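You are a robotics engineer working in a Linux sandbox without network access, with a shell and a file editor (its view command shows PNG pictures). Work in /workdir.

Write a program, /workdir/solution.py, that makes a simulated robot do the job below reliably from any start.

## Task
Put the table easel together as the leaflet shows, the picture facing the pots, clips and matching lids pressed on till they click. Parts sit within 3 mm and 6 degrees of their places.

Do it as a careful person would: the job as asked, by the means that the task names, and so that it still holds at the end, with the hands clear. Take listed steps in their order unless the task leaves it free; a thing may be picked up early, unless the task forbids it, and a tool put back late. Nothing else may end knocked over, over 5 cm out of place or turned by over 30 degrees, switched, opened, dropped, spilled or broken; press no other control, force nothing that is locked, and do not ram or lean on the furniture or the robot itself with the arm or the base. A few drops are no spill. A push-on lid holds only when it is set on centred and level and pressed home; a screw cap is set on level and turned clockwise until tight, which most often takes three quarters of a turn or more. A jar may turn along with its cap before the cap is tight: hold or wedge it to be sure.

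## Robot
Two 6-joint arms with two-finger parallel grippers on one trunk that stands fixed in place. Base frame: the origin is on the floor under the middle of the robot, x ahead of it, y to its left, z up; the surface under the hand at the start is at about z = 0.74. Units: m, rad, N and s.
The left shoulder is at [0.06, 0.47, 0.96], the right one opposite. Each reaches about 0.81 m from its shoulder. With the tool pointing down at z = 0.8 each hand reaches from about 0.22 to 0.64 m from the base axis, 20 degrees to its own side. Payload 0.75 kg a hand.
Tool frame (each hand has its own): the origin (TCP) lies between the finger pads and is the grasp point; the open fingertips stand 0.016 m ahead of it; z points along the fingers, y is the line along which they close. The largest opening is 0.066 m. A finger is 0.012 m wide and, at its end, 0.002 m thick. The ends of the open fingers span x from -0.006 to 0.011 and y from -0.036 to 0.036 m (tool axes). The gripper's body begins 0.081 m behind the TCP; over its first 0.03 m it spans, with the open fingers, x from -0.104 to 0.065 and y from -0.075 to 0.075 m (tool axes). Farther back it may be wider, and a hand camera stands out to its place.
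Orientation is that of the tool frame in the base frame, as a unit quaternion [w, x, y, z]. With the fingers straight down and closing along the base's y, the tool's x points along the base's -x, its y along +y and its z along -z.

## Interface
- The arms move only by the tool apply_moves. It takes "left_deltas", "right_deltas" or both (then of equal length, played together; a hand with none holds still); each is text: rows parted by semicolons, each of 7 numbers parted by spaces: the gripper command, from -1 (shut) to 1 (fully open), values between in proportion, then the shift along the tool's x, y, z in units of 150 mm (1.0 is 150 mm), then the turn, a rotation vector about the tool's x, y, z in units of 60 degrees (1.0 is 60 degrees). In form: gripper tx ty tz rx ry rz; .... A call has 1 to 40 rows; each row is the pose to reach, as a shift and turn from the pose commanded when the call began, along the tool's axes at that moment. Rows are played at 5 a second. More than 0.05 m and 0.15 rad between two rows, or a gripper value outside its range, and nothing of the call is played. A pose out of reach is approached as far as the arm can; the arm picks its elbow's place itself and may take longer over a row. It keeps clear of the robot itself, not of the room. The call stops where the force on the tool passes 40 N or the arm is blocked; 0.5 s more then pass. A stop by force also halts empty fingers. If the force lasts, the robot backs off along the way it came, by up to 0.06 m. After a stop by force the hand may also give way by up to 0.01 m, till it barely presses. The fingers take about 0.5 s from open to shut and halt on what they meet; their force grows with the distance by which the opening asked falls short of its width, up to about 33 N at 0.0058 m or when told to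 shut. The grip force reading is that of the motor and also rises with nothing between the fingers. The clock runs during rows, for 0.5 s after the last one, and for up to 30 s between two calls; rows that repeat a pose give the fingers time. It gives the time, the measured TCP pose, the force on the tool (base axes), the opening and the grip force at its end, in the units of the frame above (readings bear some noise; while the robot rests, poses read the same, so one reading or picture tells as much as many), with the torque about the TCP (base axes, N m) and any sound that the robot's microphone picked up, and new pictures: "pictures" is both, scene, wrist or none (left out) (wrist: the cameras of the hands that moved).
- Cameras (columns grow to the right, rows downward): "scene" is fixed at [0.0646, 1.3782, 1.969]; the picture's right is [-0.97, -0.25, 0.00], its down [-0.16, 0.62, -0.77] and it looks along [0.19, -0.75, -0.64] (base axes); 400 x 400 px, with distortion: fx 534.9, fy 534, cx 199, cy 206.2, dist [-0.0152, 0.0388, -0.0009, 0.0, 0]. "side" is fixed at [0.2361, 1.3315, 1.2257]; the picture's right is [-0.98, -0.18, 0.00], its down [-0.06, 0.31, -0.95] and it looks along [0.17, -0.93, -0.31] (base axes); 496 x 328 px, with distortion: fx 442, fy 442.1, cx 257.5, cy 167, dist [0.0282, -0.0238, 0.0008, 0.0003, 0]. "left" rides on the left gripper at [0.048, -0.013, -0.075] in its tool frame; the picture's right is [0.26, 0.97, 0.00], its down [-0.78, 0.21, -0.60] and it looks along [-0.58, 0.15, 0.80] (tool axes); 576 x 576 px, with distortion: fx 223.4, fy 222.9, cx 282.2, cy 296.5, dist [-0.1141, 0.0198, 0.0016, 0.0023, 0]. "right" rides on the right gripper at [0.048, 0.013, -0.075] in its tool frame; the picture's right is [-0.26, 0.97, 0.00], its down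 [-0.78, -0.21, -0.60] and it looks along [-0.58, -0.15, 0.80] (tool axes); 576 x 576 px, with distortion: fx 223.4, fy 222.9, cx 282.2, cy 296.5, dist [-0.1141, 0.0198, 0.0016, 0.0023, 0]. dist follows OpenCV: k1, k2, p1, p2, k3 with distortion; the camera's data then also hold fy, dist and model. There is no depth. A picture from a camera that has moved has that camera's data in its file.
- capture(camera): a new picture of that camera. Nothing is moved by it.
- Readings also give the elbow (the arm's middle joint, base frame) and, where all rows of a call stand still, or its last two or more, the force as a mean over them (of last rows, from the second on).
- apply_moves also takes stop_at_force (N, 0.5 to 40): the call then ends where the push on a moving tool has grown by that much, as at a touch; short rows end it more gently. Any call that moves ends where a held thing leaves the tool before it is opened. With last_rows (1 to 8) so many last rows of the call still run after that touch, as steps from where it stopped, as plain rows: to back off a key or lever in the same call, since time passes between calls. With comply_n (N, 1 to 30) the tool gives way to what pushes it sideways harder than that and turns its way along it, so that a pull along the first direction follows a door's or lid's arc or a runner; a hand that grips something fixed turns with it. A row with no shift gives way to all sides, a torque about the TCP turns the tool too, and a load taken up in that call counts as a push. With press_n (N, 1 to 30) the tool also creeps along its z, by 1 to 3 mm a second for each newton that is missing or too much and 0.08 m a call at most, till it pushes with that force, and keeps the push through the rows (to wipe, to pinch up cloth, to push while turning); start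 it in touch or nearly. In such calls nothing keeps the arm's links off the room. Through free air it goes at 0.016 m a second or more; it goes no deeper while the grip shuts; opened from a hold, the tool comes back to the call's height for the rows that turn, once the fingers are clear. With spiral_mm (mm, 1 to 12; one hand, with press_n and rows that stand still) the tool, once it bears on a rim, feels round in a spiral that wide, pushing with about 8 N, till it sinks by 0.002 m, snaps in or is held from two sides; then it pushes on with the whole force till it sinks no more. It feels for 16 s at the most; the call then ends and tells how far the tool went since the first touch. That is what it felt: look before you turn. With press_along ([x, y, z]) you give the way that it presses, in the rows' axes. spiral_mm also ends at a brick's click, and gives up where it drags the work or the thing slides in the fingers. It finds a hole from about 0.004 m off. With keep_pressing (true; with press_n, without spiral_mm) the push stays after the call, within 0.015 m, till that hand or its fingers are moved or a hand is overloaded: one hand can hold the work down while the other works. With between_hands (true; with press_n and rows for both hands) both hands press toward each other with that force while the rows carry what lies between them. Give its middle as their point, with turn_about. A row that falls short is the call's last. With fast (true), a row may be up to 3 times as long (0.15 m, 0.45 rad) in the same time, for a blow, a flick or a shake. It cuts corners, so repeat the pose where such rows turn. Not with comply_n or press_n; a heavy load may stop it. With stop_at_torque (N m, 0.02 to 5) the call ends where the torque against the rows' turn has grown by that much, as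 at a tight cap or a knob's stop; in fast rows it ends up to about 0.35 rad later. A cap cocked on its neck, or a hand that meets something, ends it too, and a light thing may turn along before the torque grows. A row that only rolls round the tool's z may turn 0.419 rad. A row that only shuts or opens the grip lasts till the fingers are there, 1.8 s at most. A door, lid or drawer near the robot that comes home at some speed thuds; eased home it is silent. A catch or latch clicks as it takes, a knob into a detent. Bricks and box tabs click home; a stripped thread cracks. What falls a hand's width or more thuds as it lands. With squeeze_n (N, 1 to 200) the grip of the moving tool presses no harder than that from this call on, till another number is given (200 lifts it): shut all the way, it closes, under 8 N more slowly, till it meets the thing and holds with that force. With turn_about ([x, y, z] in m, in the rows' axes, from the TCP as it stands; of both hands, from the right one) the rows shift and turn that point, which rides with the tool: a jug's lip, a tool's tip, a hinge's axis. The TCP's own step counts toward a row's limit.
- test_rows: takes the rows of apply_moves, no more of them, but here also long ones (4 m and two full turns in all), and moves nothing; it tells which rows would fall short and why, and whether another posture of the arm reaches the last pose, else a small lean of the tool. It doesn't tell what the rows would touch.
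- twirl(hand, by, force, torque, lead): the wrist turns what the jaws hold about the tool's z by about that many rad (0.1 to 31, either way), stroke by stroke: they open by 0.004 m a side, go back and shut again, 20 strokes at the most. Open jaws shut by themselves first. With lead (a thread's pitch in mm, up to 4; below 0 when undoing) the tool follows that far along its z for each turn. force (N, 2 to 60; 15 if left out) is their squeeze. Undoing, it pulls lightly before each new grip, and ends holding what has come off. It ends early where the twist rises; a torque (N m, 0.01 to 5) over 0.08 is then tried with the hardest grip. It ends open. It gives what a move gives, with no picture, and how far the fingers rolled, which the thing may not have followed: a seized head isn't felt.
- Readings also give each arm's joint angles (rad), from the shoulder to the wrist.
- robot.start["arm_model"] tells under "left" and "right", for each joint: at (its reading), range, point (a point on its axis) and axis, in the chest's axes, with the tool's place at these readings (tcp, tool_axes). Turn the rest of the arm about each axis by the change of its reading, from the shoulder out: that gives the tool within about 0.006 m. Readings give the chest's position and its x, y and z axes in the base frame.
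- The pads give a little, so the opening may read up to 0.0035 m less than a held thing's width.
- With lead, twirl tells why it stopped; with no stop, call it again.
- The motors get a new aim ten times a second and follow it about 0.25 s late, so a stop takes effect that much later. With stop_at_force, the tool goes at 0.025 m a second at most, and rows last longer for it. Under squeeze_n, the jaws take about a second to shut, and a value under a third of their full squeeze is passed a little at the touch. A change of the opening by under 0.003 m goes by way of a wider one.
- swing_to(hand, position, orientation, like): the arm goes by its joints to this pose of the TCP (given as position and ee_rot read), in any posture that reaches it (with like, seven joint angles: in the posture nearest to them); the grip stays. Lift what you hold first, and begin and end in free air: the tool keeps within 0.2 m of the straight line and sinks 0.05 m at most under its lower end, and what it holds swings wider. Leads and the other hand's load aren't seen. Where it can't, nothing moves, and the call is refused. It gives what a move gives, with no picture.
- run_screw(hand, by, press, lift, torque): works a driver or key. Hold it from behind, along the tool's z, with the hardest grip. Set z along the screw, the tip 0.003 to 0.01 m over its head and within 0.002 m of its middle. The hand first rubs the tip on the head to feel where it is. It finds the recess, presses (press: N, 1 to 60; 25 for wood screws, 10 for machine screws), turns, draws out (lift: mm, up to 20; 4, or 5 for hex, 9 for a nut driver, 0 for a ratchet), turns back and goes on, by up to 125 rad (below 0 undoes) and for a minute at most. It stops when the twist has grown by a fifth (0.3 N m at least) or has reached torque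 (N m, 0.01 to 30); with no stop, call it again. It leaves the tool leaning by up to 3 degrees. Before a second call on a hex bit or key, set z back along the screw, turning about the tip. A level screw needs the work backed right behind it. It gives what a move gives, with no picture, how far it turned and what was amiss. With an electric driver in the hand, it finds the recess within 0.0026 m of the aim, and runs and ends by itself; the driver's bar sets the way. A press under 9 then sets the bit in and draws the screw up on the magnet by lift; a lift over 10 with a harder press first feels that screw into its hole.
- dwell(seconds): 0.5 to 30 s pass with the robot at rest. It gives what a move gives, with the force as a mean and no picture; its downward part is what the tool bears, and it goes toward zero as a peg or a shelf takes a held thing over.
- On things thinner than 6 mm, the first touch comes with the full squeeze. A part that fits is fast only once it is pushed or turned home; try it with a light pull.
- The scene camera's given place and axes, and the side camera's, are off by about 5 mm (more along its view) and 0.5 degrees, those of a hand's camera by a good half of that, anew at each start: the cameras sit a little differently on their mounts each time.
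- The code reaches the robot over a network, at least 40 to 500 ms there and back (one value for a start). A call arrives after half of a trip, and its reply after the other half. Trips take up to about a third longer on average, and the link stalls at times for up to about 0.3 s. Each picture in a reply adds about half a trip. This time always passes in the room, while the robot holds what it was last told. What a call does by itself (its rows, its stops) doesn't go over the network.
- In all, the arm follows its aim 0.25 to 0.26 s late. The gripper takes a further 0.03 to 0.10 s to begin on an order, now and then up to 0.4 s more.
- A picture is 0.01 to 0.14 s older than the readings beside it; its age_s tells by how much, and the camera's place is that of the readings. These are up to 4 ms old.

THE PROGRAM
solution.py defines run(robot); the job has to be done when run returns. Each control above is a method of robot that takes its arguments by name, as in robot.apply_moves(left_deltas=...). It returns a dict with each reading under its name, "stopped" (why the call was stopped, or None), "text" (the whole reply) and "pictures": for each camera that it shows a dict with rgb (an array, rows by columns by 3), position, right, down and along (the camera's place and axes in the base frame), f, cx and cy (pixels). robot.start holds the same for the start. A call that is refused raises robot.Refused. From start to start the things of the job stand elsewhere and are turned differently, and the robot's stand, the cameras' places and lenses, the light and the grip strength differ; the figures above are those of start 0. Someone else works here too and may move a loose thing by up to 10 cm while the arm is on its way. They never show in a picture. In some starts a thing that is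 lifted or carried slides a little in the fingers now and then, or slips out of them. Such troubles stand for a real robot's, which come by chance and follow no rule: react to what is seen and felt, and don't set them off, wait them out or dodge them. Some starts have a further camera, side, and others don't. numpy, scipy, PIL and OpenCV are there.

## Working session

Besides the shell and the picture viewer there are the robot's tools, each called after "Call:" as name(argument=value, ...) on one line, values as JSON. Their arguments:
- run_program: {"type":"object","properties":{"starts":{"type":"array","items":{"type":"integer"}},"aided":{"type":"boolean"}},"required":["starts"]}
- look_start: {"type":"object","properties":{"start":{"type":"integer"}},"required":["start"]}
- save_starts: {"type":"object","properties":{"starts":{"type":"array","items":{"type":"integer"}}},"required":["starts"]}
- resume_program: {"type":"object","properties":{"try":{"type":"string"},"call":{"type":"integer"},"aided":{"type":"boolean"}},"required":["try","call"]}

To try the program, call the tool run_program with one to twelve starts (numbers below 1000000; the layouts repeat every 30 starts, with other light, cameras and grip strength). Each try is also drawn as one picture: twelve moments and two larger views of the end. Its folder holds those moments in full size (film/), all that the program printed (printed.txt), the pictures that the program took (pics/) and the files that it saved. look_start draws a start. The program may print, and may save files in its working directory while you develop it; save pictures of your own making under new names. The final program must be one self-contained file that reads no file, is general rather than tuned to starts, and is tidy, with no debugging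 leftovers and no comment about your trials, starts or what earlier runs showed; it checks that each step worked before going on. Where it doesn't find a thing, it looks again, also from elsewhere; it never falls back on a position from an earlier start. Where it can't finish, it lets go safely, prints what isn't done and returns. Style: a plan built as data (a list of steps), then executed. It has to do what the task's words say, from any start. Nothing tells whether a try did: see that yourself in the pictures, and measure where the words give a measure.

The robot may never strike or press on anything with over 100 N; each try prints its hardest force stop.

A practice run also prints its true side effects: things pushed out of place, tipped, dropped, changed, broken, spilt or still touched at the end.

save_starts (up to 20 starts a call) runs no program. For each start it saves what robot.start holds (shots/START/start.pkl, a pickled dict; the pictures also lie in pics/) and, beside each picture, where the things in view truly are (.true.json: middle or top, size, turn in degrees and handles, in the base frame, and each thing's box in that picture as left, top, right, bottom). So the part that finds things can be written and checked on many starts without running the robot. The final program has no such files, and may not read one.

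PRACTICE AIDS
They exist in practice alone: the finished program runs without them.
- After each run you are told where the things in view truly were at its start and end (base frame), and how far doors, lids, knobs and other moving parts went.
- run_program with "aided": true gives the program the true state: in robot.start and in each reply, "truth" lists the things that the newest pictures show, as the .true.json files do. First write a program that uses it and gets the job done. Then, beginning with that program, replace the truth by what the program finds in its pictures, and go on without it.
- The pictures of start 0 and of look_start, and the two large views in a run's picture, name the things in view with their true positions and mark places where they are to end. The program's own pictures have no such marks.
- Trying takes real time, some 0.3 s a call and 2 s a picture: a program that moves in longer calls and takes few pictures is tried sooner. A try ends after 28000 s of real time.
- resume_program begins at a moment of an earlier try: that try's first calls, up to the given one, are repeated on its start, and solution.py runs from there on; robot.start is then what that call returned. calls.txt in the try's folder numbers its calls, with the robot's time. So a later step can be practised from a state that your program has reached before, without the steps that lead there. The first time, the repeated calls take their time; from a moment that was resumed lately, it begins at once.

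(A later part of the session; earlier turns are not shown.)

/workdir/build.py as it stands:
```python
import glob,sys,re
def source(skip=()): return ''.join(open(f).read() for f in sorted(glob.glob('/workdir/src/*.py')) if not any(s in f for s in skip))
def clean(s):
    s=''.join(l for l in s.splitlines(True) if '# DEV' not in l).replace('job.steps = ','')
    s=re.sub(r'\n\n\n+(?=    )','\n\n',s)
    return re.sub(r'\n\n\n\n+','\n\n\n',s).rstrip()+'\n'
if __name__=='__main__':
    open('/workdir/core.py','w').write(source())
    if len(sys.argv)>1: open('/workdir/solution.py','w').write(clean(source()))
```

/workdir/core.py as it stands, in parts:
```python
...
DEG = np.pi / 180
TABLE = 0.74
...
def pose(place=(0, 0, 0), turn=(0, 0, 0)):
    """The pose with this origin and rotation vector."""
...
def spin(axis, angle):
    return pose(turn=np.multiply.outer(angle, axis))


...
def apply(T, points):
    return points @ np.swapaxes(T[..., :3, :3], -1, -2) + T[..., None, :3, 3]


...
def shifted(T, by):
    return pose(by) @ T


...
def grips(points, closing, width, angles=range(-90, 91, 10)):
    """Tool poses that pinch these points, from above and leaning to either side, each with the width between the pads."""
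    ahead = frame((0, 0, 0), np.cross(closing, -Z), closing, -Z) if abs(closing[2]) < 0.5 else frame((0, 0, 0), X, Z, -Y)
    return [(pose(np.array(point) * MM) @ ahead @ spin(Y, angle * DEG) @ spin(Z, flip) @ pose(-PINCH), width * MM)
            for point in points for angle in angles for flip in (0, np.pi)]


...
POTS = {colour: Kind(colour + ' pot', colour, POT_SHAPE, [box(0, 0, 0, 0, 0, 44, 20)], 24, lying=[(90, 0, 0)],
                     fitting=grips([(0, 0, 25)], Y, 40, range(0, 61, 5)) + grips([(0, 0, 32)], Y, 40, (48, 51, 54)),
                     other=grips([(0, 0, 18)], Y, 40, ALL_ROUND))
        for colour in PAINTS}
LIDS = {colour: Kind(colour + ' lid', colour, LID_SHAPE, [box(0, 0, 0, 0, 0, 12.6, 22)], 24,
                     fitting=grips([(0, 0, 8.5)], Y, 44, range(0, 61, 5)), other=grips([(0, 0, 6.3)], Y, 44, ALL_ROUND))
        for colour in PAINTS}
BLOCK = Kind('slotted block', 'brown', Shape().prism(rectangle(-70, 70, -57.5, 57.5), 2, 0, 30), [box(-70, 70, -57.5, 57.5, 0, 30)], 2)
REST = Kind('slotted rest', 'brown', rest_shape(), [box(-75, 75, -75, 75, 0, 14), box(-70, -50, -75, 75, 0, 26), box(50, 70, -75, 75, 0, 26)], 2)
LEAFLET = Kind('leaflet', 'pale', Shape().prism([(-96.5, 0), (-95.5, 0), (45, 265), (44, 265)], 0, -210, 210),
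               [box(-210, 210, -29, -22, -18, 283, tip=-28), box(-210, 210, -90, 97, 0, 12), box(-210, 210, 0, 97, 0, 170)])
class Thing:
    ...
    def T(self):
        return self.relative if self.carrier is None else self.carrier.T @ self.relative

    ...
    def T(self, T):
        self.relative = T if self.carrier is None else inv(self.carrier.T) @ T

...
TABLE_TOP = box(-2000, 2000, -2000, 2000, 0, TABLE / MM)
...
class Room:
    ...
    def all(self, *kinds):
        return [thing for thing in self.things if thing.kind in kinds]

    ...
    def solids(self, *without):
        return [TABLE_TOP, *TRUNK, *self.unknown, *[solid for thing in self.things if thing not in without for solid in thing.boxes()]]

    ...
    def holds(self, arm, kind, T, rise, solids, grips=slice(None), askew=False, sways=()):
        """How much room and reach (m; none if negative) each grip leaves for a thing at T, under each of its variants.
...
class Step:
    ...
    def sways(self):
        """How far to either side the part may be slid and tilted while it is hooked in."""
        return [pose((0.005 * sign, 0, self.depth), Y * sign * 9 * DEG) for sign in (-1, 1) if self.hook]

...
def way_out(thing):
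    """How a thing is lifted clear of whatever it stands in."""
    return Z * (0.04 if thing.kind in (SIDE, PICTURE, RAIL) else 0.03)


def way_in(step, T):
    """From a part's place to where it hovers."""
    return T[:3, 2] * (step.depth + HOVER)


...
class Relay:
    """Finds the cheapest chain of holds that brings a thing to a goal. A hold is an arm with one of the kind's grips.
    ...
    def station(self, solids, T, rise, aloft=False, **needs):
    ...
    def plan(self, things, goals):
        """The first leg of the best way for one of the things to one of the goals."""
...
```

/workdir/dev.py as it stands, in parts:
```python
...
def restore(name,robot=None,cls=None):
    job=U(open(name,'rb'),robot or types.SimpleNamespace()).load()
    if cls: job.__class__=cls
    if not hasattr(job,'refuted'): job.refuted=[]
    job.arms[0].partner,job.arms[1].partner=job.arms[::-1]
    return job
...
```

```bash
cd /workdir && grep -n -E "POT|LID" sol_066.py | head -20 && grep -n "^class Kind" -A62 sol_066.py && ls stuck | head -5 && cat why.py | head -40 && cat dev.py | head -70
```

```text
406:POT_SHAPE = Shape().lathe([(0, 0), (18, 0), (20, 2), (20, 35.3), (17.7, 35.3), (17.7, 44), (15, 44), (15, 37), (0, 37)])
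407:LID_SHAPE = Shape().lathe([(18.5, 0), (22, 0), (22, 12.6), (7.2, 12.6), (7.2, 9), (18.5, 9)])
408:POTS = {colour: Kind(colour + ' pot', colour, POT_SHAPE, [box(0, 0, 0, 0, 0, 44, 20)], 24, lying=[(90, 0, 0)],
412:LIDS = {colour: Kind(colour + ' lid', colour, LID_SHAPE, [box(0, 0, 0, 0, 0, 12.6, 22)], 24,
960:        return [T, about_middle(spin(X, np.pi))] if kind in LIDS.values() else [T]
1172:        if arm.load and arm.load.kind in POTS.values():
1354:INVENTORY = [[LEAFLET, SIDE, SIDE], [BLOCK, PICTURE], [RAIL, RAIL, REST, *POTS.values(), *LIDS.values(), CLIP, CLIP]]
1601:    pots = [Step(f'{colour} pot', POTS[colour], at(x, -67.5, 6), 0.014, [(0, 0, 0)], 0, hook=0.019) for colour, x in wells.items()]
1602:    lids = [Step(f'{colour} lid', LIDS[colour], pot.place @ at(0, 0, 36.3), 0.008, [(0, 0, 0)], 20, on=[pot], hook=-0.0185, clicks=True)
2344:        unseen = [step for step in steps if step.kind not in POTS.values()]
2371:        neighbours = [other for other in self.all(RAIL, CLIP, *POTS.values(), *LIDS.values()) if other.carrier is None and other is not thing]
301:class Kind:
302-    """What is known of a sort of thing: its shape, its colour, boxes that enclose it, and how it can lie and be held."""
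303-
304-    def __init__(self, name, colour, shape, boxes, turns=1, lying=(), fitting=(), other=(), tilts=()):
305-        self.name, self.colour, self.shape, self.boxes = name, colour, shape.done(), boxes
306-        self.symmetries = spin(Z, np.arange(turns) * 2 * np.pi / turns)
307-        self.round = turns > 2
308-        # A thin thing can also be pinched askew: it tilts by an angle about some height, if the fingers gape so much more.
309-        tilted = [(turn @ pose(Z * z * MM, X * sign * angle * DEG) @ pose(-Z * z * MM), gape * MM)
310-                  for angle, z, gape in tilts for sign in (-1, 1) for turn in self.symmetries]
311-        self.variants = np.array([*self.symmetries, *[T for T, _ in tilted]])
312-        self.gapes = 2 * PLAY + np.array([0] * turns + [gape for _, gape in tilted])
313-        stances = [np.eye(4)] + [pose(turn=np.array(turn) * DEG) for turn in lying]
314-        self.stances = [shifted(T, Z * (TABLE - apply(T, shape.points)[:, 2].min())) for T in stances]
315-        self.grips = np.array([T for T, _ in [*fitting, *other]])
316-        self.widths = np.array([width for _, width in [*fitting, *other]])
317-        self.fitting = np.arange(len(self.grips)) < len(fitting)
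318-        self.skin = shape.points[shape.ranks < shape.lengths / (12 * MM)]
319-
320-
321-def finger_section(sign, width, x0, x1, y0, y1):
322-    return rectangle(x0, x1, sign * (width / MM / 2 + y0), sign * (width / MM / 2 + y1))
323-
324-
325-def finger(sign, width):
326-    """The corners of a finger's blade and of its root, in the tool's frame."""
327-    layer = lambda z, *bounds: np.insert(finger_section(sign, width, *bounds), 2, z, axis=1) * MM
328-    return (np.vstack([layer(16, *BLADE_TIP), layer(-40, *BLADE_ROOT)]), np.vstack([layer(z, -28, 25, 6.5, 27.5) for z in (-39, -70)]))
329-
330-
331-def fingertips_shape():
332-    shape = Shape()
333-    for sign in (-1, 1):
334-        shape.prism(finger_section(sign, OPEN, *BLADE_ROOT), 2, -40, 16, top=finger_section(sign, OPEN, *BLADE_TIP))
335-    shape.edges = [edge for edge in shape.edges if edge[2] > -26 * MM]
336-    return shape
337-
338-
339-OPEN = 0.066
340-PLAY = 0.006  # the least gap between an open finger and the thing
341-BLADE_TIP, BLADE_ROOT = (-2, 7.7, 0, 1.65), (-22.8, 18.8, 5.7, 26.5)
342-FINGERTIPS = Kind('fingertips', None, fingertips_shape(), [])
343-FINGERTIPS.shape.sharp[:] = False
344-PINCH = np.array([2.8, 0, 11]) * MM
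345-WELLS, PAINTS = (-75, 0, 75), ('yellow', 'red', 'brown')
346-ALL_ROUND = range(-180, 180, 15)
347-
348-
349-def base_shape():
350-    shape = Shape().prism(rectangle(-130, 130, -102.5, 102.5), 2, 0, 20)
351-    for x in (-90, 90):
352-        shape.prism(rectangle(x - 5, x + 5, 12, 72.6), 2, 6, 20, pocket=True)
353-    for x in WELLS:
354-        shape.prism(circle(x, -67.5, 21), 2, 6, 20, pocket=True).paint(circle(x, -67.5, 29), 2, 20, 1)
355-    return shape
356-
357-
358-def side_shape():
359-    tab = [(-16.5, 13), (-16.5, 3), (-13.5, 0), (40.4, 0), (43.4, 3), (43.4, 13)]
360-    top = [(63.5, 13), (50.3, 153), *notch(35.5, 25.4, 153, 140.8, 2), (4.3, 153)]
361-    foot = [(-26.6, 36.8), *notch(-37.5, -47.6, 36.8, 24.7, 2), (-63.5, 36.8), (-63.5, 13)]
362-    return Shape().prism(tab + top + foot, 0, -4.5, 4.5)
363-
0.pkl
10.pkl
157.pkl
16.pkl
160.pkl
from dev import *
import sys,glob
j=restore(glob.glob(sys.argv[1]+'*')[0],cls=Job); st=[s for s in j.steps if not s.done][0]; k=KINDS[sys.argv[2]] if len(sys.argv)>2 else st.kind; T=j.base.T@st.entry
P=apply(k.grips,PINCH[None])[:,0]; lean=np.arccos(-k.grips[:,2,2].clip(-1,1))/DEG
def show(m,label):
    out={}
    for s,g in zip(*np.nonzero(m>0)): out.setdefault((tuple((P[g]/MM).round().astype(int).tolist()),round(k.widths[g]*1e3),bool(k.fitting[g])),{}).setdefault(int(round(lean[g])),[]).append(m[s,g])
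    print('  ',label,'none' if not out else '')
    for key,v in out.items(): print('      ',key,' '.join('%d:%.0f'%(a,max(b)*1e3) for a,b in sorted(v.items())))
print('step',st.name)
for th in [t for t in j.all(k) if t.carrier is None]:
    for a in j.arms:
        m=j.holds(a,k,th.T,way_out(th),j.solids(th),askew=True); show(m,'%s take %s'%(a.name,th.T[:3,3].round(2)))
        if (m<=0).all():
            show(j.holds(a,k,th.T,way_out(th),[TABLE_TOP],askew=True),'  ...with only the table')
            print('       blocked by',[o.kind.name for o in j.things if o is not th and (j.holds(a,k,th.T,way_out(th),j.solids(th,o),askew=True)>0).any()])
if k is st.kind:
  for a in j.arms: show(j.holds(a,k,T,way_in(st,T),j.solids(),k.fitting),a.name+' give')
"""development helpers: saving / restoring the program's state"""
import pickle,types,core,numpy as np
from core import *
KINDS={k.name:k for k in [BASE,SIDE,RAIL,PICTURE,CLIP,BLOCK,REST,LEAFLET,*POTS.values(),*LIDS.values()]}
class P(pickle.Pickler):
    def __init__(s,f,robot): super().__init__(f); s.robot=robot
    def persistent_id(s,o):
        if isinstance(o,Kind): return 'k'+o.name
        if o is s.robot: return 'robot'
class U(pickle.Unpickler):
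    def __init__(s,f,robot): super().__init__(f); s.robot=robot
    def persistent_load(s,i): return s.robot if i=='robot' else KINDS[i[1:]]
def save(job,name):
    with open(name,'wb') as f: P(f,job.robot).dump(job)
def restore(name,robot=None,cls=None):
    job=U(open(name,'rb'),robot or types.SimpleNamespace()).load()
    if cls: job.__class__=cls
    if not hasattr(job,'refuted'): job.refuted=[]
    job.arms[0].partner,job.arms[1].partner=job.arms[::-1]
    return job
def view_of(job,png,width=.0659,other_q=None):
    import json
    P=json.load(open(png[:-4]+'.json')); P['rgb']=cv2.imread(png)[...,::-1].copy(); arm=job.arms['left' in png.split('/')[-1]]; o=job.arms[arm is job.arms[0]]
    v=View(P); v.arm=arm; v.q=arm.joints(arm.given_camera(P)@inv(arm.given_mount)); v.hands=[(arm,v.q,width),(o,o.q if other_q is None else other_q,o.width)]
    return arm.place(v)
def views_of(job,d):
    import glob
    return [view_of(job,f) for f in sorted(glob.glob(d+'/pics/*.png')) if '/000_' not in f]

class Log:
    """robot proxy: counts calls, keeps replies"""
    def __init__(s,robot,n=0): s.robot,s.n,s.start,s.Refused,s.rows=robot,n,robot.start,robot.Refused,[]
    def __getattr__(s,name):
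        f=getattr(s.robot,name)
        def g(**k):
            r=f(**k); s.n+=1; s.last=r
            if name!='capture' and (r.get('stopped') or 'heard' in r['text'] or 'sound' in r['text']): print('   #%d'%s.n,name,'stopped:',r.get('stopped'),[l for l in r['text'].split('\n') if 'sound' in l or 'heard' in l])
            return r
        return g
def fmt(t): return '[%5.1f %5.1f %5.1f |%5.1f %5.1f %5.1f]'%(*(t[:3]/MM),*(t[3:]/DEG))
def overlay(job,views,name,things=None,w=576):
    from off import draw
    ims=[]
    for v in views:
        im=np.ascontiguousarray(255*(v.rgb[...,::-1]/255.)**.8).astype(np.uint8); k=w/576; im=cv2.resize(im,None,fx=k,fy=k,interpolation=cv2.INTER_CUBIC)
        for t in things or job.things:
            for u in v.outline(t.kind.shape,t.T,job.blockers(t),4)[1]: cv2.circle(im,tuple(np.round(((u+.5)*k-.5)*4).astype(int)),3,(255,0,255),-1,cv2.LINE_AA,2)
        ims.append(im)
    cv2.imwrite(name,np.hstack(ims))
class Dev(Job):
    verbose=True
    def ck(s,label): save(s,'ck_%03d_%s.pkl'%(s.robot.n,label.replace(' ','_')))
    def compare(s,views,bearers=(),*a,**k):
        ts=[s.base,*bearers,*[a.load for a in s.arms if a.load]]; b={t:t.relative.copy() for t in ts}; tr={v.arm:v.arm.T for v in views}
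        if s.verbose: save_views(s,views,'cmp_%03d.pkl'%s.robot.n)
        q=super().compare(views,bearers,*a,**k)
        if s.verbose: overlay(s,views,'o_%03d.jpg'%s.robot.n)
        if s.verbose>1:
            print('  #%d compare'%s.robot.n,*['%s%s'%(a.name[0],fmt(twist_to(T,a.T))) for a,T in tr.items()])
            for t in ts: print('      %-10s q %.2f'%(t.kind.name,q[t]),fmt(twist_to(b[t],t.relative)))
        return q
    def confirm(s,thing,views,sd):
        T=thing.T; r=super().confirm(thing,views,sd)
        if s.verbose and len(views)==1:
            print('  #%d confirm'%s.robot.n,thing.kind.name,r,fmt(twist_to(T,thing.T))); overlay(s,views,'o_%03d.jpg'%s.robot.n)
        return r
def save_views(job,views,name):
    job._views=[(copy.copy(v),cv2.imencode('.png',v.rgb)[1]) for v in views]
    for v,_ in job._views: v.rgb=v.free=None
    save(job,name); del job._views
```

```bash
cd /workdir && python3 -c "
import cv2,numpy as np
fs=['runs/067_start122/pics/%s.png'%n for n in ('660_left','667_left','670_right','673_right','675_right','677_right')]+['runs/067_start121/pics/%s.png'%n for n in ('470_right','472_right')]
import glob
fs=fs[:6]+sorted(glob.glob('runs/067_start121/pics/4[0-4]*_right.png'))[-9::4]
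ims=[cv2.imread(f) for f in fs]; print(fs)
ims=[cv2.resize(i,(500,500)) for i in ims]
while len(ims)%3: ims.append(ims[0]*0)
cv2.imwrite('v/a.png',np.vstack([np.hstack(ims[i:i+3]) for i in range(0,len(ims),3)]))
"; cat runs/067_start122/pics/675_right.json
```

```text
['runs/067_start122/pics/660_left.png', 'runs/067_start122/pics/667_left.png', 'runs/067_start122/pics/670_right.png', 'runs/067_start122/pics/673_right.png', 'runs/067_start122/pics/675_right.png', 'runs/067_start122/pics/677_right.png', 'runs/067_start121/pics/412_right.png', 'runs/067_start121/pics/432_right.png', 'runs/067_start121/pics/443_right.png']
{"position": [0.6723, -0.2953, 0.9405], "right": [-0.5326, -0.639, -0.555], "down": [-0.8027, 0.1733, 0.5707], "along": [-0.2684, 0.7495, -0.6052], "f": 223.4, "cx": 282.2, "cy": 296.5, "fy": 222.9, "dist": [-0.1141, 0.0198, 0.0016, 0.0023, 0], "model": "radial", "age_s": 0.049}
```

View /workdir/v/a.png

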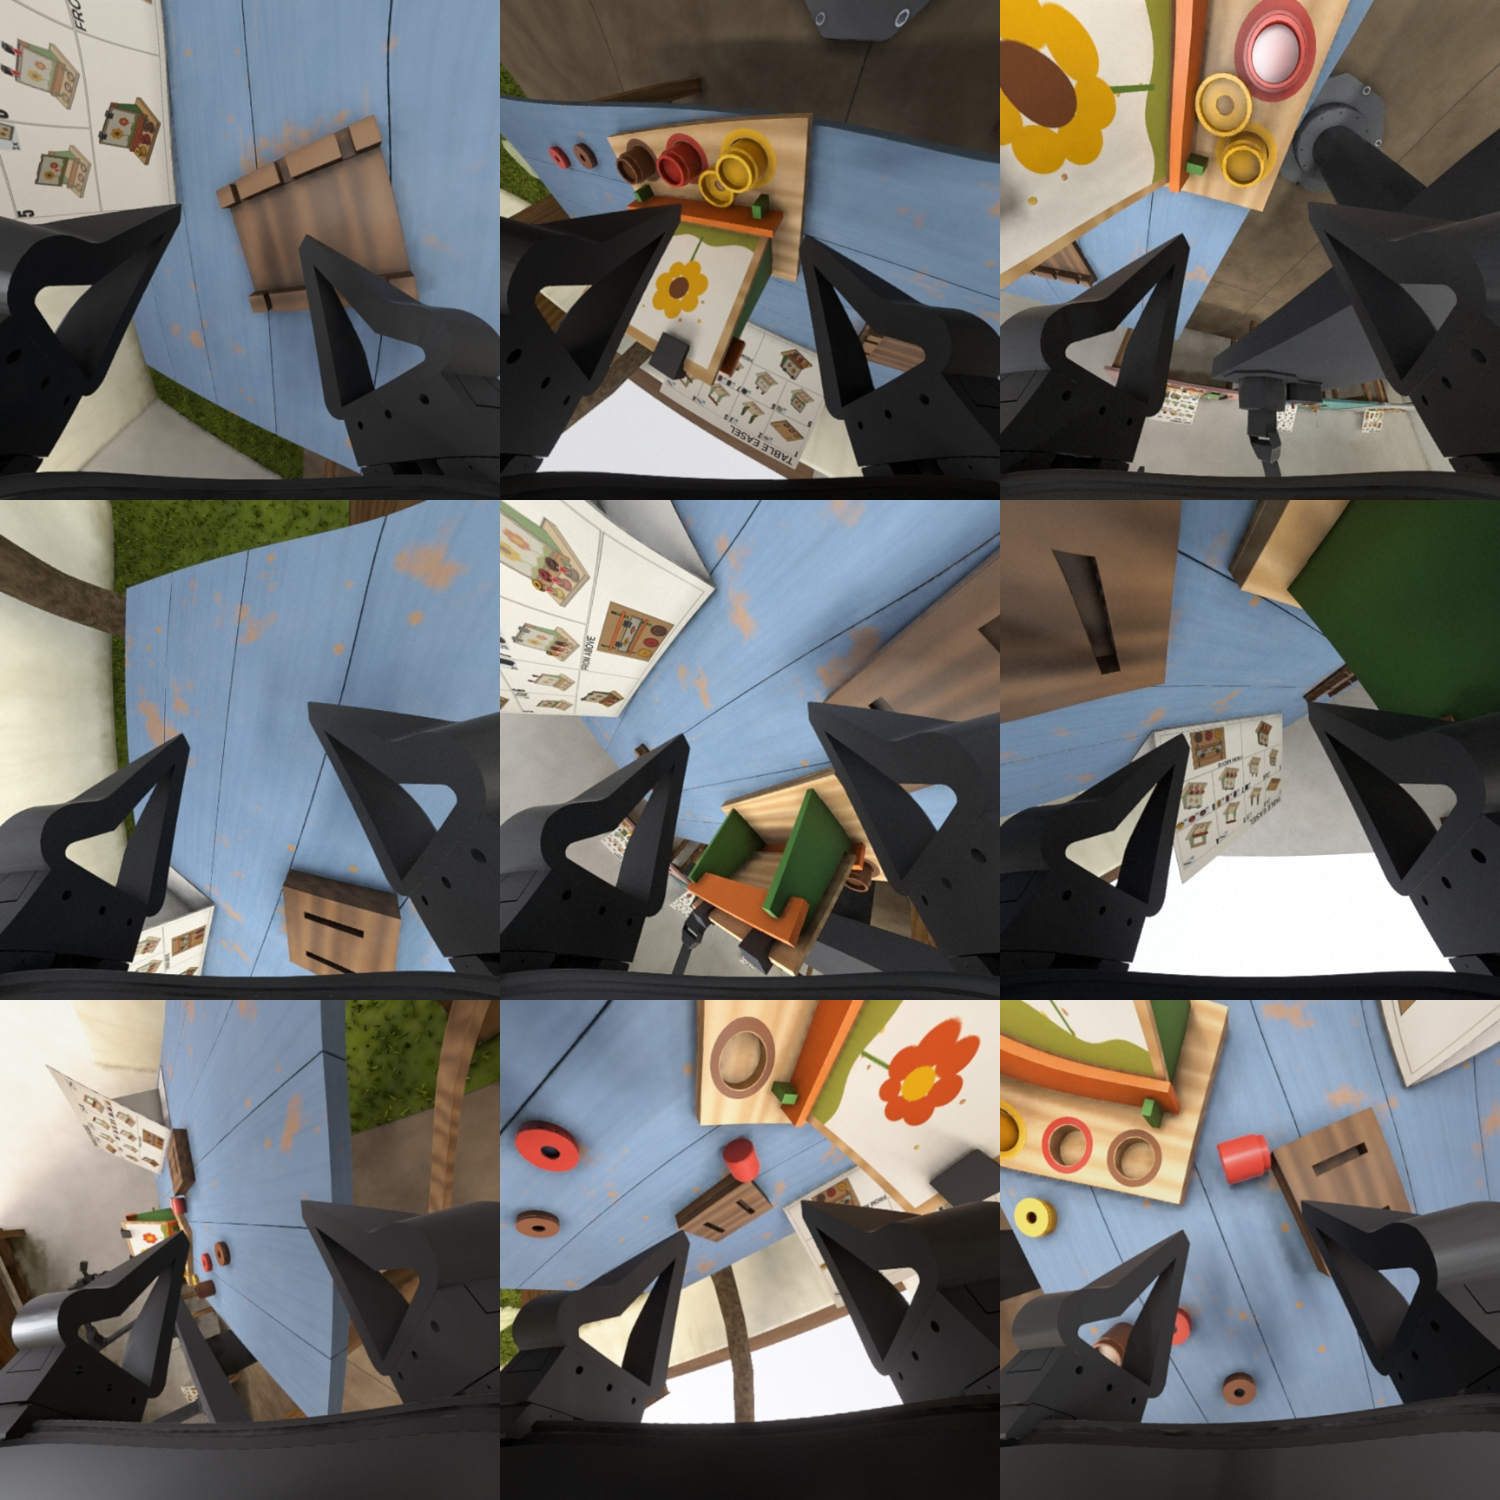

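```bash
cd /workdir && sed -n 406,420p sol_066.py; grep -n "^LEVELS" sol_066.py; grep -n "^def grips" -A22 sol_066.py; sed -n 1406,1450p sol_066.py; cat t28.py | head -40; sed -n 1606,1620p sol_066.py; sed -n 1768,1795p sol_066.py; sed -n 1827,1837p sol_066.py; grep -n "^def collide" -A8 sol_066.py; sed -n 1170,1176p sol_066.py; cat ed.py; ls src; grep -n "search\|Trouble\|stop" runs/067_start122/printed.txt | head -3; sed -n 395,440p runs/067_start122/calls.txt | tr '\n' ';'
```

```text
POT_SHAPE = Shape().lathe([(0, 0), (18, 0), (20, 2), (20, 35.3), (17.7, 35.3), (17.7, 44), (15, 44), (15, 37), (0, 37)])
LID_SHAPE = Shape().lathe([(18.5, 0), (22, 0), (22, 12.6), (7.2, 12.6), (7.2, 9), (18.5, 9)])
POTS = {colour: Kind(colour + ' pot', colour, POT_SHAPE, [box(0, 0, 0, 0, 0, 44, 20)], 24, lying=[(90, 0, 0)],
                     fitting=grips([(0, 0, 25)], Y, 40, range(0, 61, 5)) + grips([(0, 0, 32)], Y, 40, (48, 51, 54)),
                     other=grips([(0, 0, 18)], Y, 40, ALL_ROUND))
        for colour in PAINTS}
LIDS = {colour: Kind(colour + ' lid', colour, LID_SHAPE, [box(0, 0, 0, 0, 0, 12.6, 22)], 24,
                     fitting=grips([(0, 0, 8.5)], Y, 44, range(0, 61, 5)), other=grips([(0, 0, 6.3)], Y, 44, ALL_ROUND))
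        for colour in PAINTS}
BLOCK = Kind('slotted block', 'brown', Shape().prism(rectangle(-70, 70, -57.5, 57.5), 2, 0, 30), [box(-70, 70, -57.5, 57.5, 0, 30)], 2)
REST = Kind('slotted rest', 'brown', rest_shape(), [box(-75, 75, -75, 75, 0, 14), box(-70, -50, -75, 75, 0, 26), box(50, 70, -75, 75, 0, 26)], 2)
LEAFLET = Kind('leaflet', 'pale', Shape().prism([(-96.5, 0), (-95.5, 0), (45, 265), (44, 265)], 0, -210, 210),
               [box(-210, 210, -29, -22, -18, 283, tip=-28), box(-210, 210, -90, 97, 0, 12), box(-210, 210, 0, 97, 0, 170)])


746:LEVELS = np.array([6, 16, 28, 40, 70, 110]) * MM
294:def grips(points, closing, width, angles=range(-90, 91, 10)):
295-    """Tool poses that pinch these points, from above and leaning to either side, each with the width between the pads."""
296-    ahead = frame((0, 0, 0), np.cross(closing, -Z), closing, -Z) if abs(closing[2]) < 0.5 else frame((0, 0, 0), X, Z, -Y)
297-    return [(pose(np.array(point) * MM) @ ahead @ spin(Y, angle * DEG) @ spin(Z, flip) @ pose(-PINCH), width * MM)
298-            for point in points for angle in angles for flip in (0, np.pi)]
299-
300-
301-class Kind:
302-    """What is known of a sort of thing: its shape, its colour, boxes that enclose it, and how it can lie and be held."""
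303-
304-    def __init__(self, name, colour, shape, boxes, turns=1, lying=(), fitting=(), other=(), tilts=()):
305-        self.name, self.colour, self.shape, self.boxes = name, colour, shape.done(), boxes
306-        self.symmetries = spin(Z, np.arange(turns) * 2 * np.pi / turns)
307-        self.round = turns > 2
308-        # A thin thing can also be pinched askew: it tilts by an angle about some height, if the fingers gape so much more.
309-        tilted = [(turn @ pose(Z * z * MM, X * sign * angle * DEG) @ pose(-Z * z * MM), gape * MM)
310-                  for angle, z, gape in tilts for sign in (-1, 1) for turn in self.symmetries]
311-        self.variants = np.array([*self.symmetries, *[T for T, _ in tilted]])
312-        self.gapes = 2 * PLAY + np.array([0] * turns + [gape for _, gape in tilted])
313-        stances = [np.eye(4)] + [pose(turn=np.array(turn) * DEG) for turn in lying]
314-        self.stances = [shifted(T, Z * (TABLE - apply(T, shape.points)[:, 2].min())) for T in stances]
315-        self.grips = np.array([T for T, _ in [*fitting, *other]])
316-        self.widths = np.array([width for _, width in [*fitting, *other]])
    def survey(self):
        """Calibrates the arms and finds everything."""
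        self.unknown = UNSEEN
        for arm in self.arms:
            arm.swing(self.overview(arm, -1))
        views = self.sweep()
        for arm in self.arms:
            own = [view for view in views if view.arm is arm]
            arm.find_camera(own)
            arm.find_blue(own)
        for _ in range(3):
            if self.calibrate([view.arm.place(view) for view in views]):
                break
            views += self.glance([(x, y, TABLE) for x in (0.4, 0.55) for y in (-0.12, 0, 0.12)])
        else:
            raise Trouble('the base was not found')
        self.table = Evidence(views).table()
        self.read_rings(views)
        self.take_stock(views)

    def calibrate(self, views):
        """Finds the base, and fits both arms to how their pictures show it. False if too few do."""
        def sightings(T, sd):
            found = [Sighting(view, BASE, match([view], [(BASE, T)], sd) @ T, sd) for view in views]
            return [sighting.weigh(spread(0.7, 0.12)) for sighting in found if sighting.quality > 0.78 and sighting.count > 60]

        def misfits(x):
            calibration = dict(zip(self.arms, x.reshape(-1)[6:].reshape(2, -1)))
            return [seen.misfit(seen.view.arm.camera(seen.view.q, calibration[seen.view.arm]), nudge(T, x[0])) for seen in good]

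        for _, guess in Evidence(views, area=Evidence(views).table()).guesses(BASE)[:3]:
            good, T = max([(sightings(T, spread([25, 25, 12], 3.5)), T) for T in ways_round(BASE, guess)], key=lambda found: len(found[0]))
            if min(sum(seen.view.arm is arm for seen in good) for arm in self.arms) >= 3:
                for again in (True, False):
                    x = adjust(np.r_[spread([50, 50, 0.01], [0.01, 0.01, 10]), CALIBRATION_SPREAD, CALIBRATION_SPREAD].reshape(-1, 6), misfits)
                    T = nudge(T, x[0])
                    for arm, calibration in zip(self.arms, x[1:].reshape(2, -1)):
                        arm.calibration = calibration
                    views = [view.arm.place(view) for view in views]
                    good = sightings(T, spread(3, 0.6)) if again else good
                self.base = Thing(BASE, T)
                self.things = [self.base]
                return True
        return False

from dev import *
import glob,sys,core,time
from scipy.optimize import least_squares
np.set_printoptions(linewidth=200,suppress=True)
new=core.adjust; S=[]
def both(spreads,misfits):
    sd=np.array(spreads); f=lambda x: np.concatenate([x,*misfits(x.reshape(sd.shape)*sd)]); cost=lambda x:(4*(np.sqrt(1+(f(x)/2)**2)-1)).sum()
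    t=time.time(); o=least_squares(f,np.zeros(sd.size),loss='soft_l1',f_scale=2,ftol=1e-3,max_nfev=15,x_scale=10); t1=time.time(); n=new(spreads,misfits); t2=time.time()
    d=abs(o.x.reshape(sd.shape)*sd-n); S.append((sd.size,cost(o.x),cost((n/sd).ravel()),o.status,t1-t,t2-t1,d[:,:3].max()/MM,d[:,3:].max()/DEG)); return n
core.adjust=both
def report():
    A=np.array(S)
    for k in np.unique(A[:,0]):
        B=A[A[:,0]==k]; print('n=%d: %d fits, old cut off %d; new worse by >2%%: %d, better by >2%%: %d; time old %.2f new %.2f; diff mm 50/95/max'%(k,len(B),(B[:,3]==0).sum(),(B[:,2]>1.02*B[:,1]+.02).sum(),(B[:,2]<.98*B[:,1]-.02).sum(),B[:,4].mean(),B[:,5].mean()),np.percentile(B[:,6],[50,95,100]).round(2),'deg',np.percentile(B[:,7],[50,95,100]).round(2))
    for b in A[A[:,2]>1.02*A[:,1]+.02][:8]: print('  worse',b.round(2))
t0=time.time()
if sys.argv[1]=='cal':
    r='064_start110'; j=restore(glob.glob('runs/%s/ck_*survey.pkl'%r)[0],cls=Job)
    fs=[f for f in sorted(glob.glob('runs/%s/pics/*.png'%r)) if '/000_' not in f][:16]
    for seed in (7,2,5,3):
        core.RANDOM=np.random.default_rng(seed)
        for a in j.arms: a.trim=np.eye(4); a.calibration=a.calibration*0
        V=[view_of(j,f,other_q=j.overview(j.arms['left' not in f.split('/')[-1]],-1)) for f in fs]
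        ok=j.calibrate(V); print(seed,ok,j.base.middle.round(4),*[(a.calibration[:6]/DEG).round(1) for a in j.arms],np.round([s[1:3] for s in S[-2:]],1).tolist(),flush=True)
    j.table=Evidence(V).table(); j.glance=lambda *a,**k:[]; j.take_stock(V)
    for t in j.things: print('   ',t.kind.name,t.middle.round(3),round(yaw_of(t.T)/DEG),np.round(getattr(t,'quality',[0])[:2],2))
else:
    fs=sorted(glob.glob('runs/059_start*/cmp_*.pkl')+glob.glob('runs/064_start111/cmp_*.pkl')); np.random.default_rng(0).shuffle(fs)
    for f in fs:
        if time.time()-t0>100: break
        j,V=load_views(f); held=[a.load.kind for a in j.arms if a.load]
        step=next((s for s in j.steps if not s.done),None)
        j.compare(V,[s.part for s in step.on if s.part] if step else [])
report()

def way_out(thing):
    """How a thing is lifted clear of whatever it stands in."""
    return Z * (0.04 if thing.kind in (SIDE, PICTURE, RAIL) else 0.03)


def way_in(step, T):
    """From a part's place to where it hovers."""
    return T[:3, 2] * (step.depth + HOVER)


HOVER = 0.016


# ---------------------------------------------------------------- where the base should stand
    def grasp(self, arm, thing, number, variant=0):
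        """Takes hold of a thing by one of its kind's grips, looking at it on the way."""
        kind = thing.kind
        grip, width = kind.variants[variant] @ kind.grips[number], kind.widths[number]
        arm.opening = min(width + kind.gapes[variant], OPEN)
        self.approach(arm, thing.T @ grip @ pose(-Z * BACK))
        standoff = arm.T
        try:
            for back, sd in ((BACK / 2, spread(5, 2.5)), (0, spread(2, 1))):
                planned = thing.T @ grip
                if not self.confirm(thing, [self.look(arm)], sd):
                    raise Lost(thing, 'is not in its place')
                if np.greater(apart(planned, thing.T @ grip), (0.012, 30 * DEG)).any():
                    raise Trouble(f'the {kind.name} has shifted')
                arm.close_in(thing.T @ grip @ pose(-Z * back), 0.012)
            arm.fingers(0)
            askew = variant >= len(kind.symmetries)  # then it may lie flat between the pads only once it is lifted
            if not -0.0045 < arm.width - width < 0.003 + 0.005 * askew:
                arm.fingers(max(arm.width, width) + 2 * PLAY)
                raise Lost(thing, 'is not between the fingers')
        except Trouble:
            arm.line(standoff, 0.015)
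            raise
        at_pinch = pose(-PINCH) @ inv(arm.T) @ thing.T @ grip @ pose(PINCH)
        thing.carrier, arm.load, arm.grip = arm, thing, number
        between_pads = nudge(np.eye(4), twist_to(np.eye(4), at_pinch) * [1, 0, 1, 0, 1, 0])
        thing.relative = pose(PINCH) @ between_pads @ pose(-PINCH) @ inv(kind.grips[number])

    def set_down(self, arm, T):
        """Sets the held thing on the table."""
        thing = arm.load
        self.carry(arm, shifted(T, way_out(thing)))
        arm.close_in(shifted(T, Z * 0.012) @ inv(thing.relative))
        arm.press(shifted(T, np.outer([0.007, 0.003, 0, -0.003], Z)) @ inv(thing.relative), -Z, [0, 0.5, 1, 2])
        self.release(arm)
        thing.T = T
        if not self.confirm(thing, [self.look(arm)], spread(5, 3)):
            raise Lost(thing, 'is not where it was set down')

763:def collide(one, other):
764-    """Whether two things would be in each other; parts may sit in slots and wells."""
765-    slotted = {one.kind, other.kind} & {BASE, BLOCK, REST} or one.carrier or other.carrier
766-    gaps = np.min([distances(apply(one.T, one.kind.skin), solid) for solid in other.boxes()], 0)
767-    same = one.kind.shape is other.kind.shape and np.mean(gaps < 0.002) > 0.55
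768-    return same or gaps.min() < (-0.018 if slotted else -0.004)
769-
770-
771-def painted(views, colour, T, points, facing):
            exposures = self.room.exposure(arm, np.vstack([self.ends, q]))
            free &= exposures[2:] < max(*exposures[:2], -0.03) + 0.03 + 0.25 * (2 - self.caution) ** 2
        if arm.load and arm.load.kind in POTS.values():
            tilts = np.arccos((arm.true(np.vstack([self.ends, q])) @ arm.load.relative)[:, 2, 2].clip(-1, 1))
            free &= tilts[2:] < tilts[:2].max() + 20 * DEG
        return free

def rep(f,a,b,n=1):
    p='/workdir/src/'+f+'.py' if '.' not in f else '/workdir/'+f; s=open(p).read()
    assert s.count(a)>=1,(f,a)
    assert n==0 or s.count(a)==n,(f,a,s.count(a))
    open(p,'w').write(s.replace(a,b))
def between(f,a,b,new):
    p='/workdir/src/'+f+'.py'; s=open(p).read(); i=s.index(a); k=s.index(b,i+1) if b else len(s)
    open(p,'w').write(s[:i]+new+s[k:])
a_pose.py
b_kin.py
c_shape.py
d_parts.py
e_view.py
f_match.py
f_seek.py
g_arm.py
h_room.py
i_scene.py
j_plan.py
k_hand.py
k_insert.py
k_relay.py
l_job.py
2:the right arm was held up: stopped in row 21 (right hand): the held thing left the tool; the commanded pose is now the measured one
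395 698.7 s apply_moves;396 698.9 s capture;397 703.4 s apply_moves;398 703.6 s capture;399 710.2 s apply_moves;400 710.4 s capture;401 713.8 s apply_moves;402 714.0 s capture;403 718.8 s apply_moves;404 722.3 s apply_moves;405 722.5 s capture;406 729.3 s apply_moves;407 733.5 s apply_moves;408 733.6 s capture;409 737.7 s apply_moves;410 741.6 s apply_moves;411 741.8 s capture;412 745.9 s apply_moves;413 751.6 s apply_moves;414 751.8 s capture;415 757.0 s apply_moves;416 761.7 s apply_moves;417 761.9 s capture;418 768.3 s apply_moves;419 768.5 s capture;420 776.0 s apply_moves;421 779.2 s apply_moves;422 779.4 s capture;423 784.4 s apply_moves;424 784.6 s capture;425 787.8 s apply_moves;426 788.0 s capture;427 792.6 s apply_moves;428 792.8 s capture;429 797.6 s apply_moves;430 801.0 s apply_moves;431 801.1 s capture;432 808.2 s apply_moves;433 812.3 s apply_moves;434 812.5 s capture;435 816.9 s apply_moves;436 821.0 s apply_moves;437 821.2 s capture;438 825.1 s apply_moves;439 832.1 s apply_moves;440 832.3 s capture;
```

```bash
cd /workdir && export OMP_NUM_THREADS=1 OPENBLAS_NUM_THREADS=1 && cat > t29.py <<'E'
from dev import *
import sys,time
def put(j,k,x,y,yaw=0,st=0,n=0):
    t=j.all(k)[n]; T=spin(Z,yaw*DEG)@k.stances[st]; m=apply(T,k.shape.middle)[0]; t.T=shifted(T,np.r_[x-m[0],y-m[1],0]); return t
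def show(j,th):
    k=th.kind; lean=np.arctan2(k.grips[:,0,2],-k.grips[:,2,2])/DEG
    for a in j.arms:
        for label,S in (('all',j.solids(th)),('table',[TABLE_TOP])):
            m=j.holds(a,k,th.T,way_out(th),S,askew=True).max(0); print(' ',a.name,label,sorted({(int(round(l)),round(v*1e3)) for l,v in zip(lean[m>0],m[m>0])}))
if sys.argv[1]=='121':
    j=restore('runs/066_start111/ck_327_yellow_pot.pkl',cls=Job); j.base.T=pose((.472,.07,TABLE),Z*-34*DEG)
    put(j,BLOCK,.692,-.136,-83); put(j,REST,.52,.433,-91); put(j,POTS['brown'],.389,-.205); put(j,LIDS['yellow'],.355,-.033); put(j,LIDS['red'],.456,-.211); put(j,LIDS['brown'],.496,-.326)
    print(j.all(LEAFLET)[0].middle)
    st=[s for s in j.steps if not s.done][0]; print(st.name)
    for yaw in [int(a) for a in sys.argv[2:]]:
        th=put(j,st.kind,.598,-.069,yaw,1); print('axis',th.T[:3,2].round(2)); show(j,th)
        r=Relay(j,st.kind); T=j.base.T@st.entry; goal=r.station(j.solids(th),T,way_in(st,T),sways=st.sways()); goal.costs+=np.where(np.tile(st.kind.fitting,2),0,np.inf); t=time.time()
        try: leg=r.plan([th],[goal]); print('  leg',leg.arm.name,leg.grip,leg.T[:3,3].round(2),leg.T[:3,2].round(2),leg.last,time.time()-t)
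        except Stuck as e: print('  ',e,time.time()-t)
else:
    j=restore('runs/066_start111/ck_379_brown_pot.pkl',cls=Job); j.base.T=pose((.424,-.087,TABLE),Z*-81*DEG)
    put(j,BLOCK,.593,-.305,-72); put(j,REST,.619,.279,-77); put(j,LIDS['red'],.403,-.451); put(j,LIDS['brown'],.388,-.343)
    th=j.all(LIDS['yellow'])[0]; th.T=pose((.377,-.054,TABLE+.0326),X*np.pi); show(j,th)
    for o in j.things:
        if o is not th and o.carrier: print(o.kind.name,[round(j.holds(a,th.kind,th.T,way_out(th),j.solids(th,o),askew=True).max()*1e3,1) for a in j.arms])
E
python3 build.py; (timeout 100 python3 t29.py 121 45 60 > o1.txt 2>&1 & timeout 100 python3 t29.py 122 > o2.txt 2>&1; wait); cat o1.txt o2.txt
```

```text
[0.82292788 0.05812699 0.87454681]
red pot
axis [ 0.71 -0.71  0.  ]
  right all [(-90, 1), (90, 1)]
  right table [(-90, 1), (90, 1)]
  left all []
  left table []
   no hand can bring the red pot there 19.6850368976593
axis [ 0.87 -0.5   0.  ]
  right all [(-120, 1), (-90, 1), (90, 1), (120, 1)]
  right table [(-120, 1), (-90, 1), (90, 1), (120, 1)]
  left all []
  left table []
   no hand can bring the red pot there 19.61912202835083
  right all []
  right table [(-165, 12), (-150, 12), (-135, 12), (-120, 12), (120, 12), (135, 12), (150, 12), (165, 12), (180, 12)]
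  left all []
  left table [(-165, 9), (-165, 10), (-150, 12), (-135, 12), (-120, 12), (120, 12), (135, 12), (150, 12), (165, 9), (165, 10)]
side [np.float64(-0.1), np.float64(-0.2)]
side [np.float64(-0.1), np.float64(-0.2)]
picture [np.float64(-0.1), np.float64(-0.2)]
rail [np.float64(-0.1), np.float64(-0.2)]
rail [np.float64(-0.1), np.float64(-0.2)]
yellow pot [np.float64(-0.1), np.float64(-0.2)]
red pot [np.float64(-0.1), np.float64(-0.2)]
brown pot [np.float64(-0.1), np.float64(-0.2)]
clip [np.float64(-0.1), np.float64(-0.2)]
clip [np.float64(-0.1), np.float64(-0.2)]
```

Call:
save_starts(starts=[122])

```text
shots/122: start.pkl, pics/000_scene.true.json, pics/000_right.true.json, pics/000_left.true.json, pics/000_side.true.json
```

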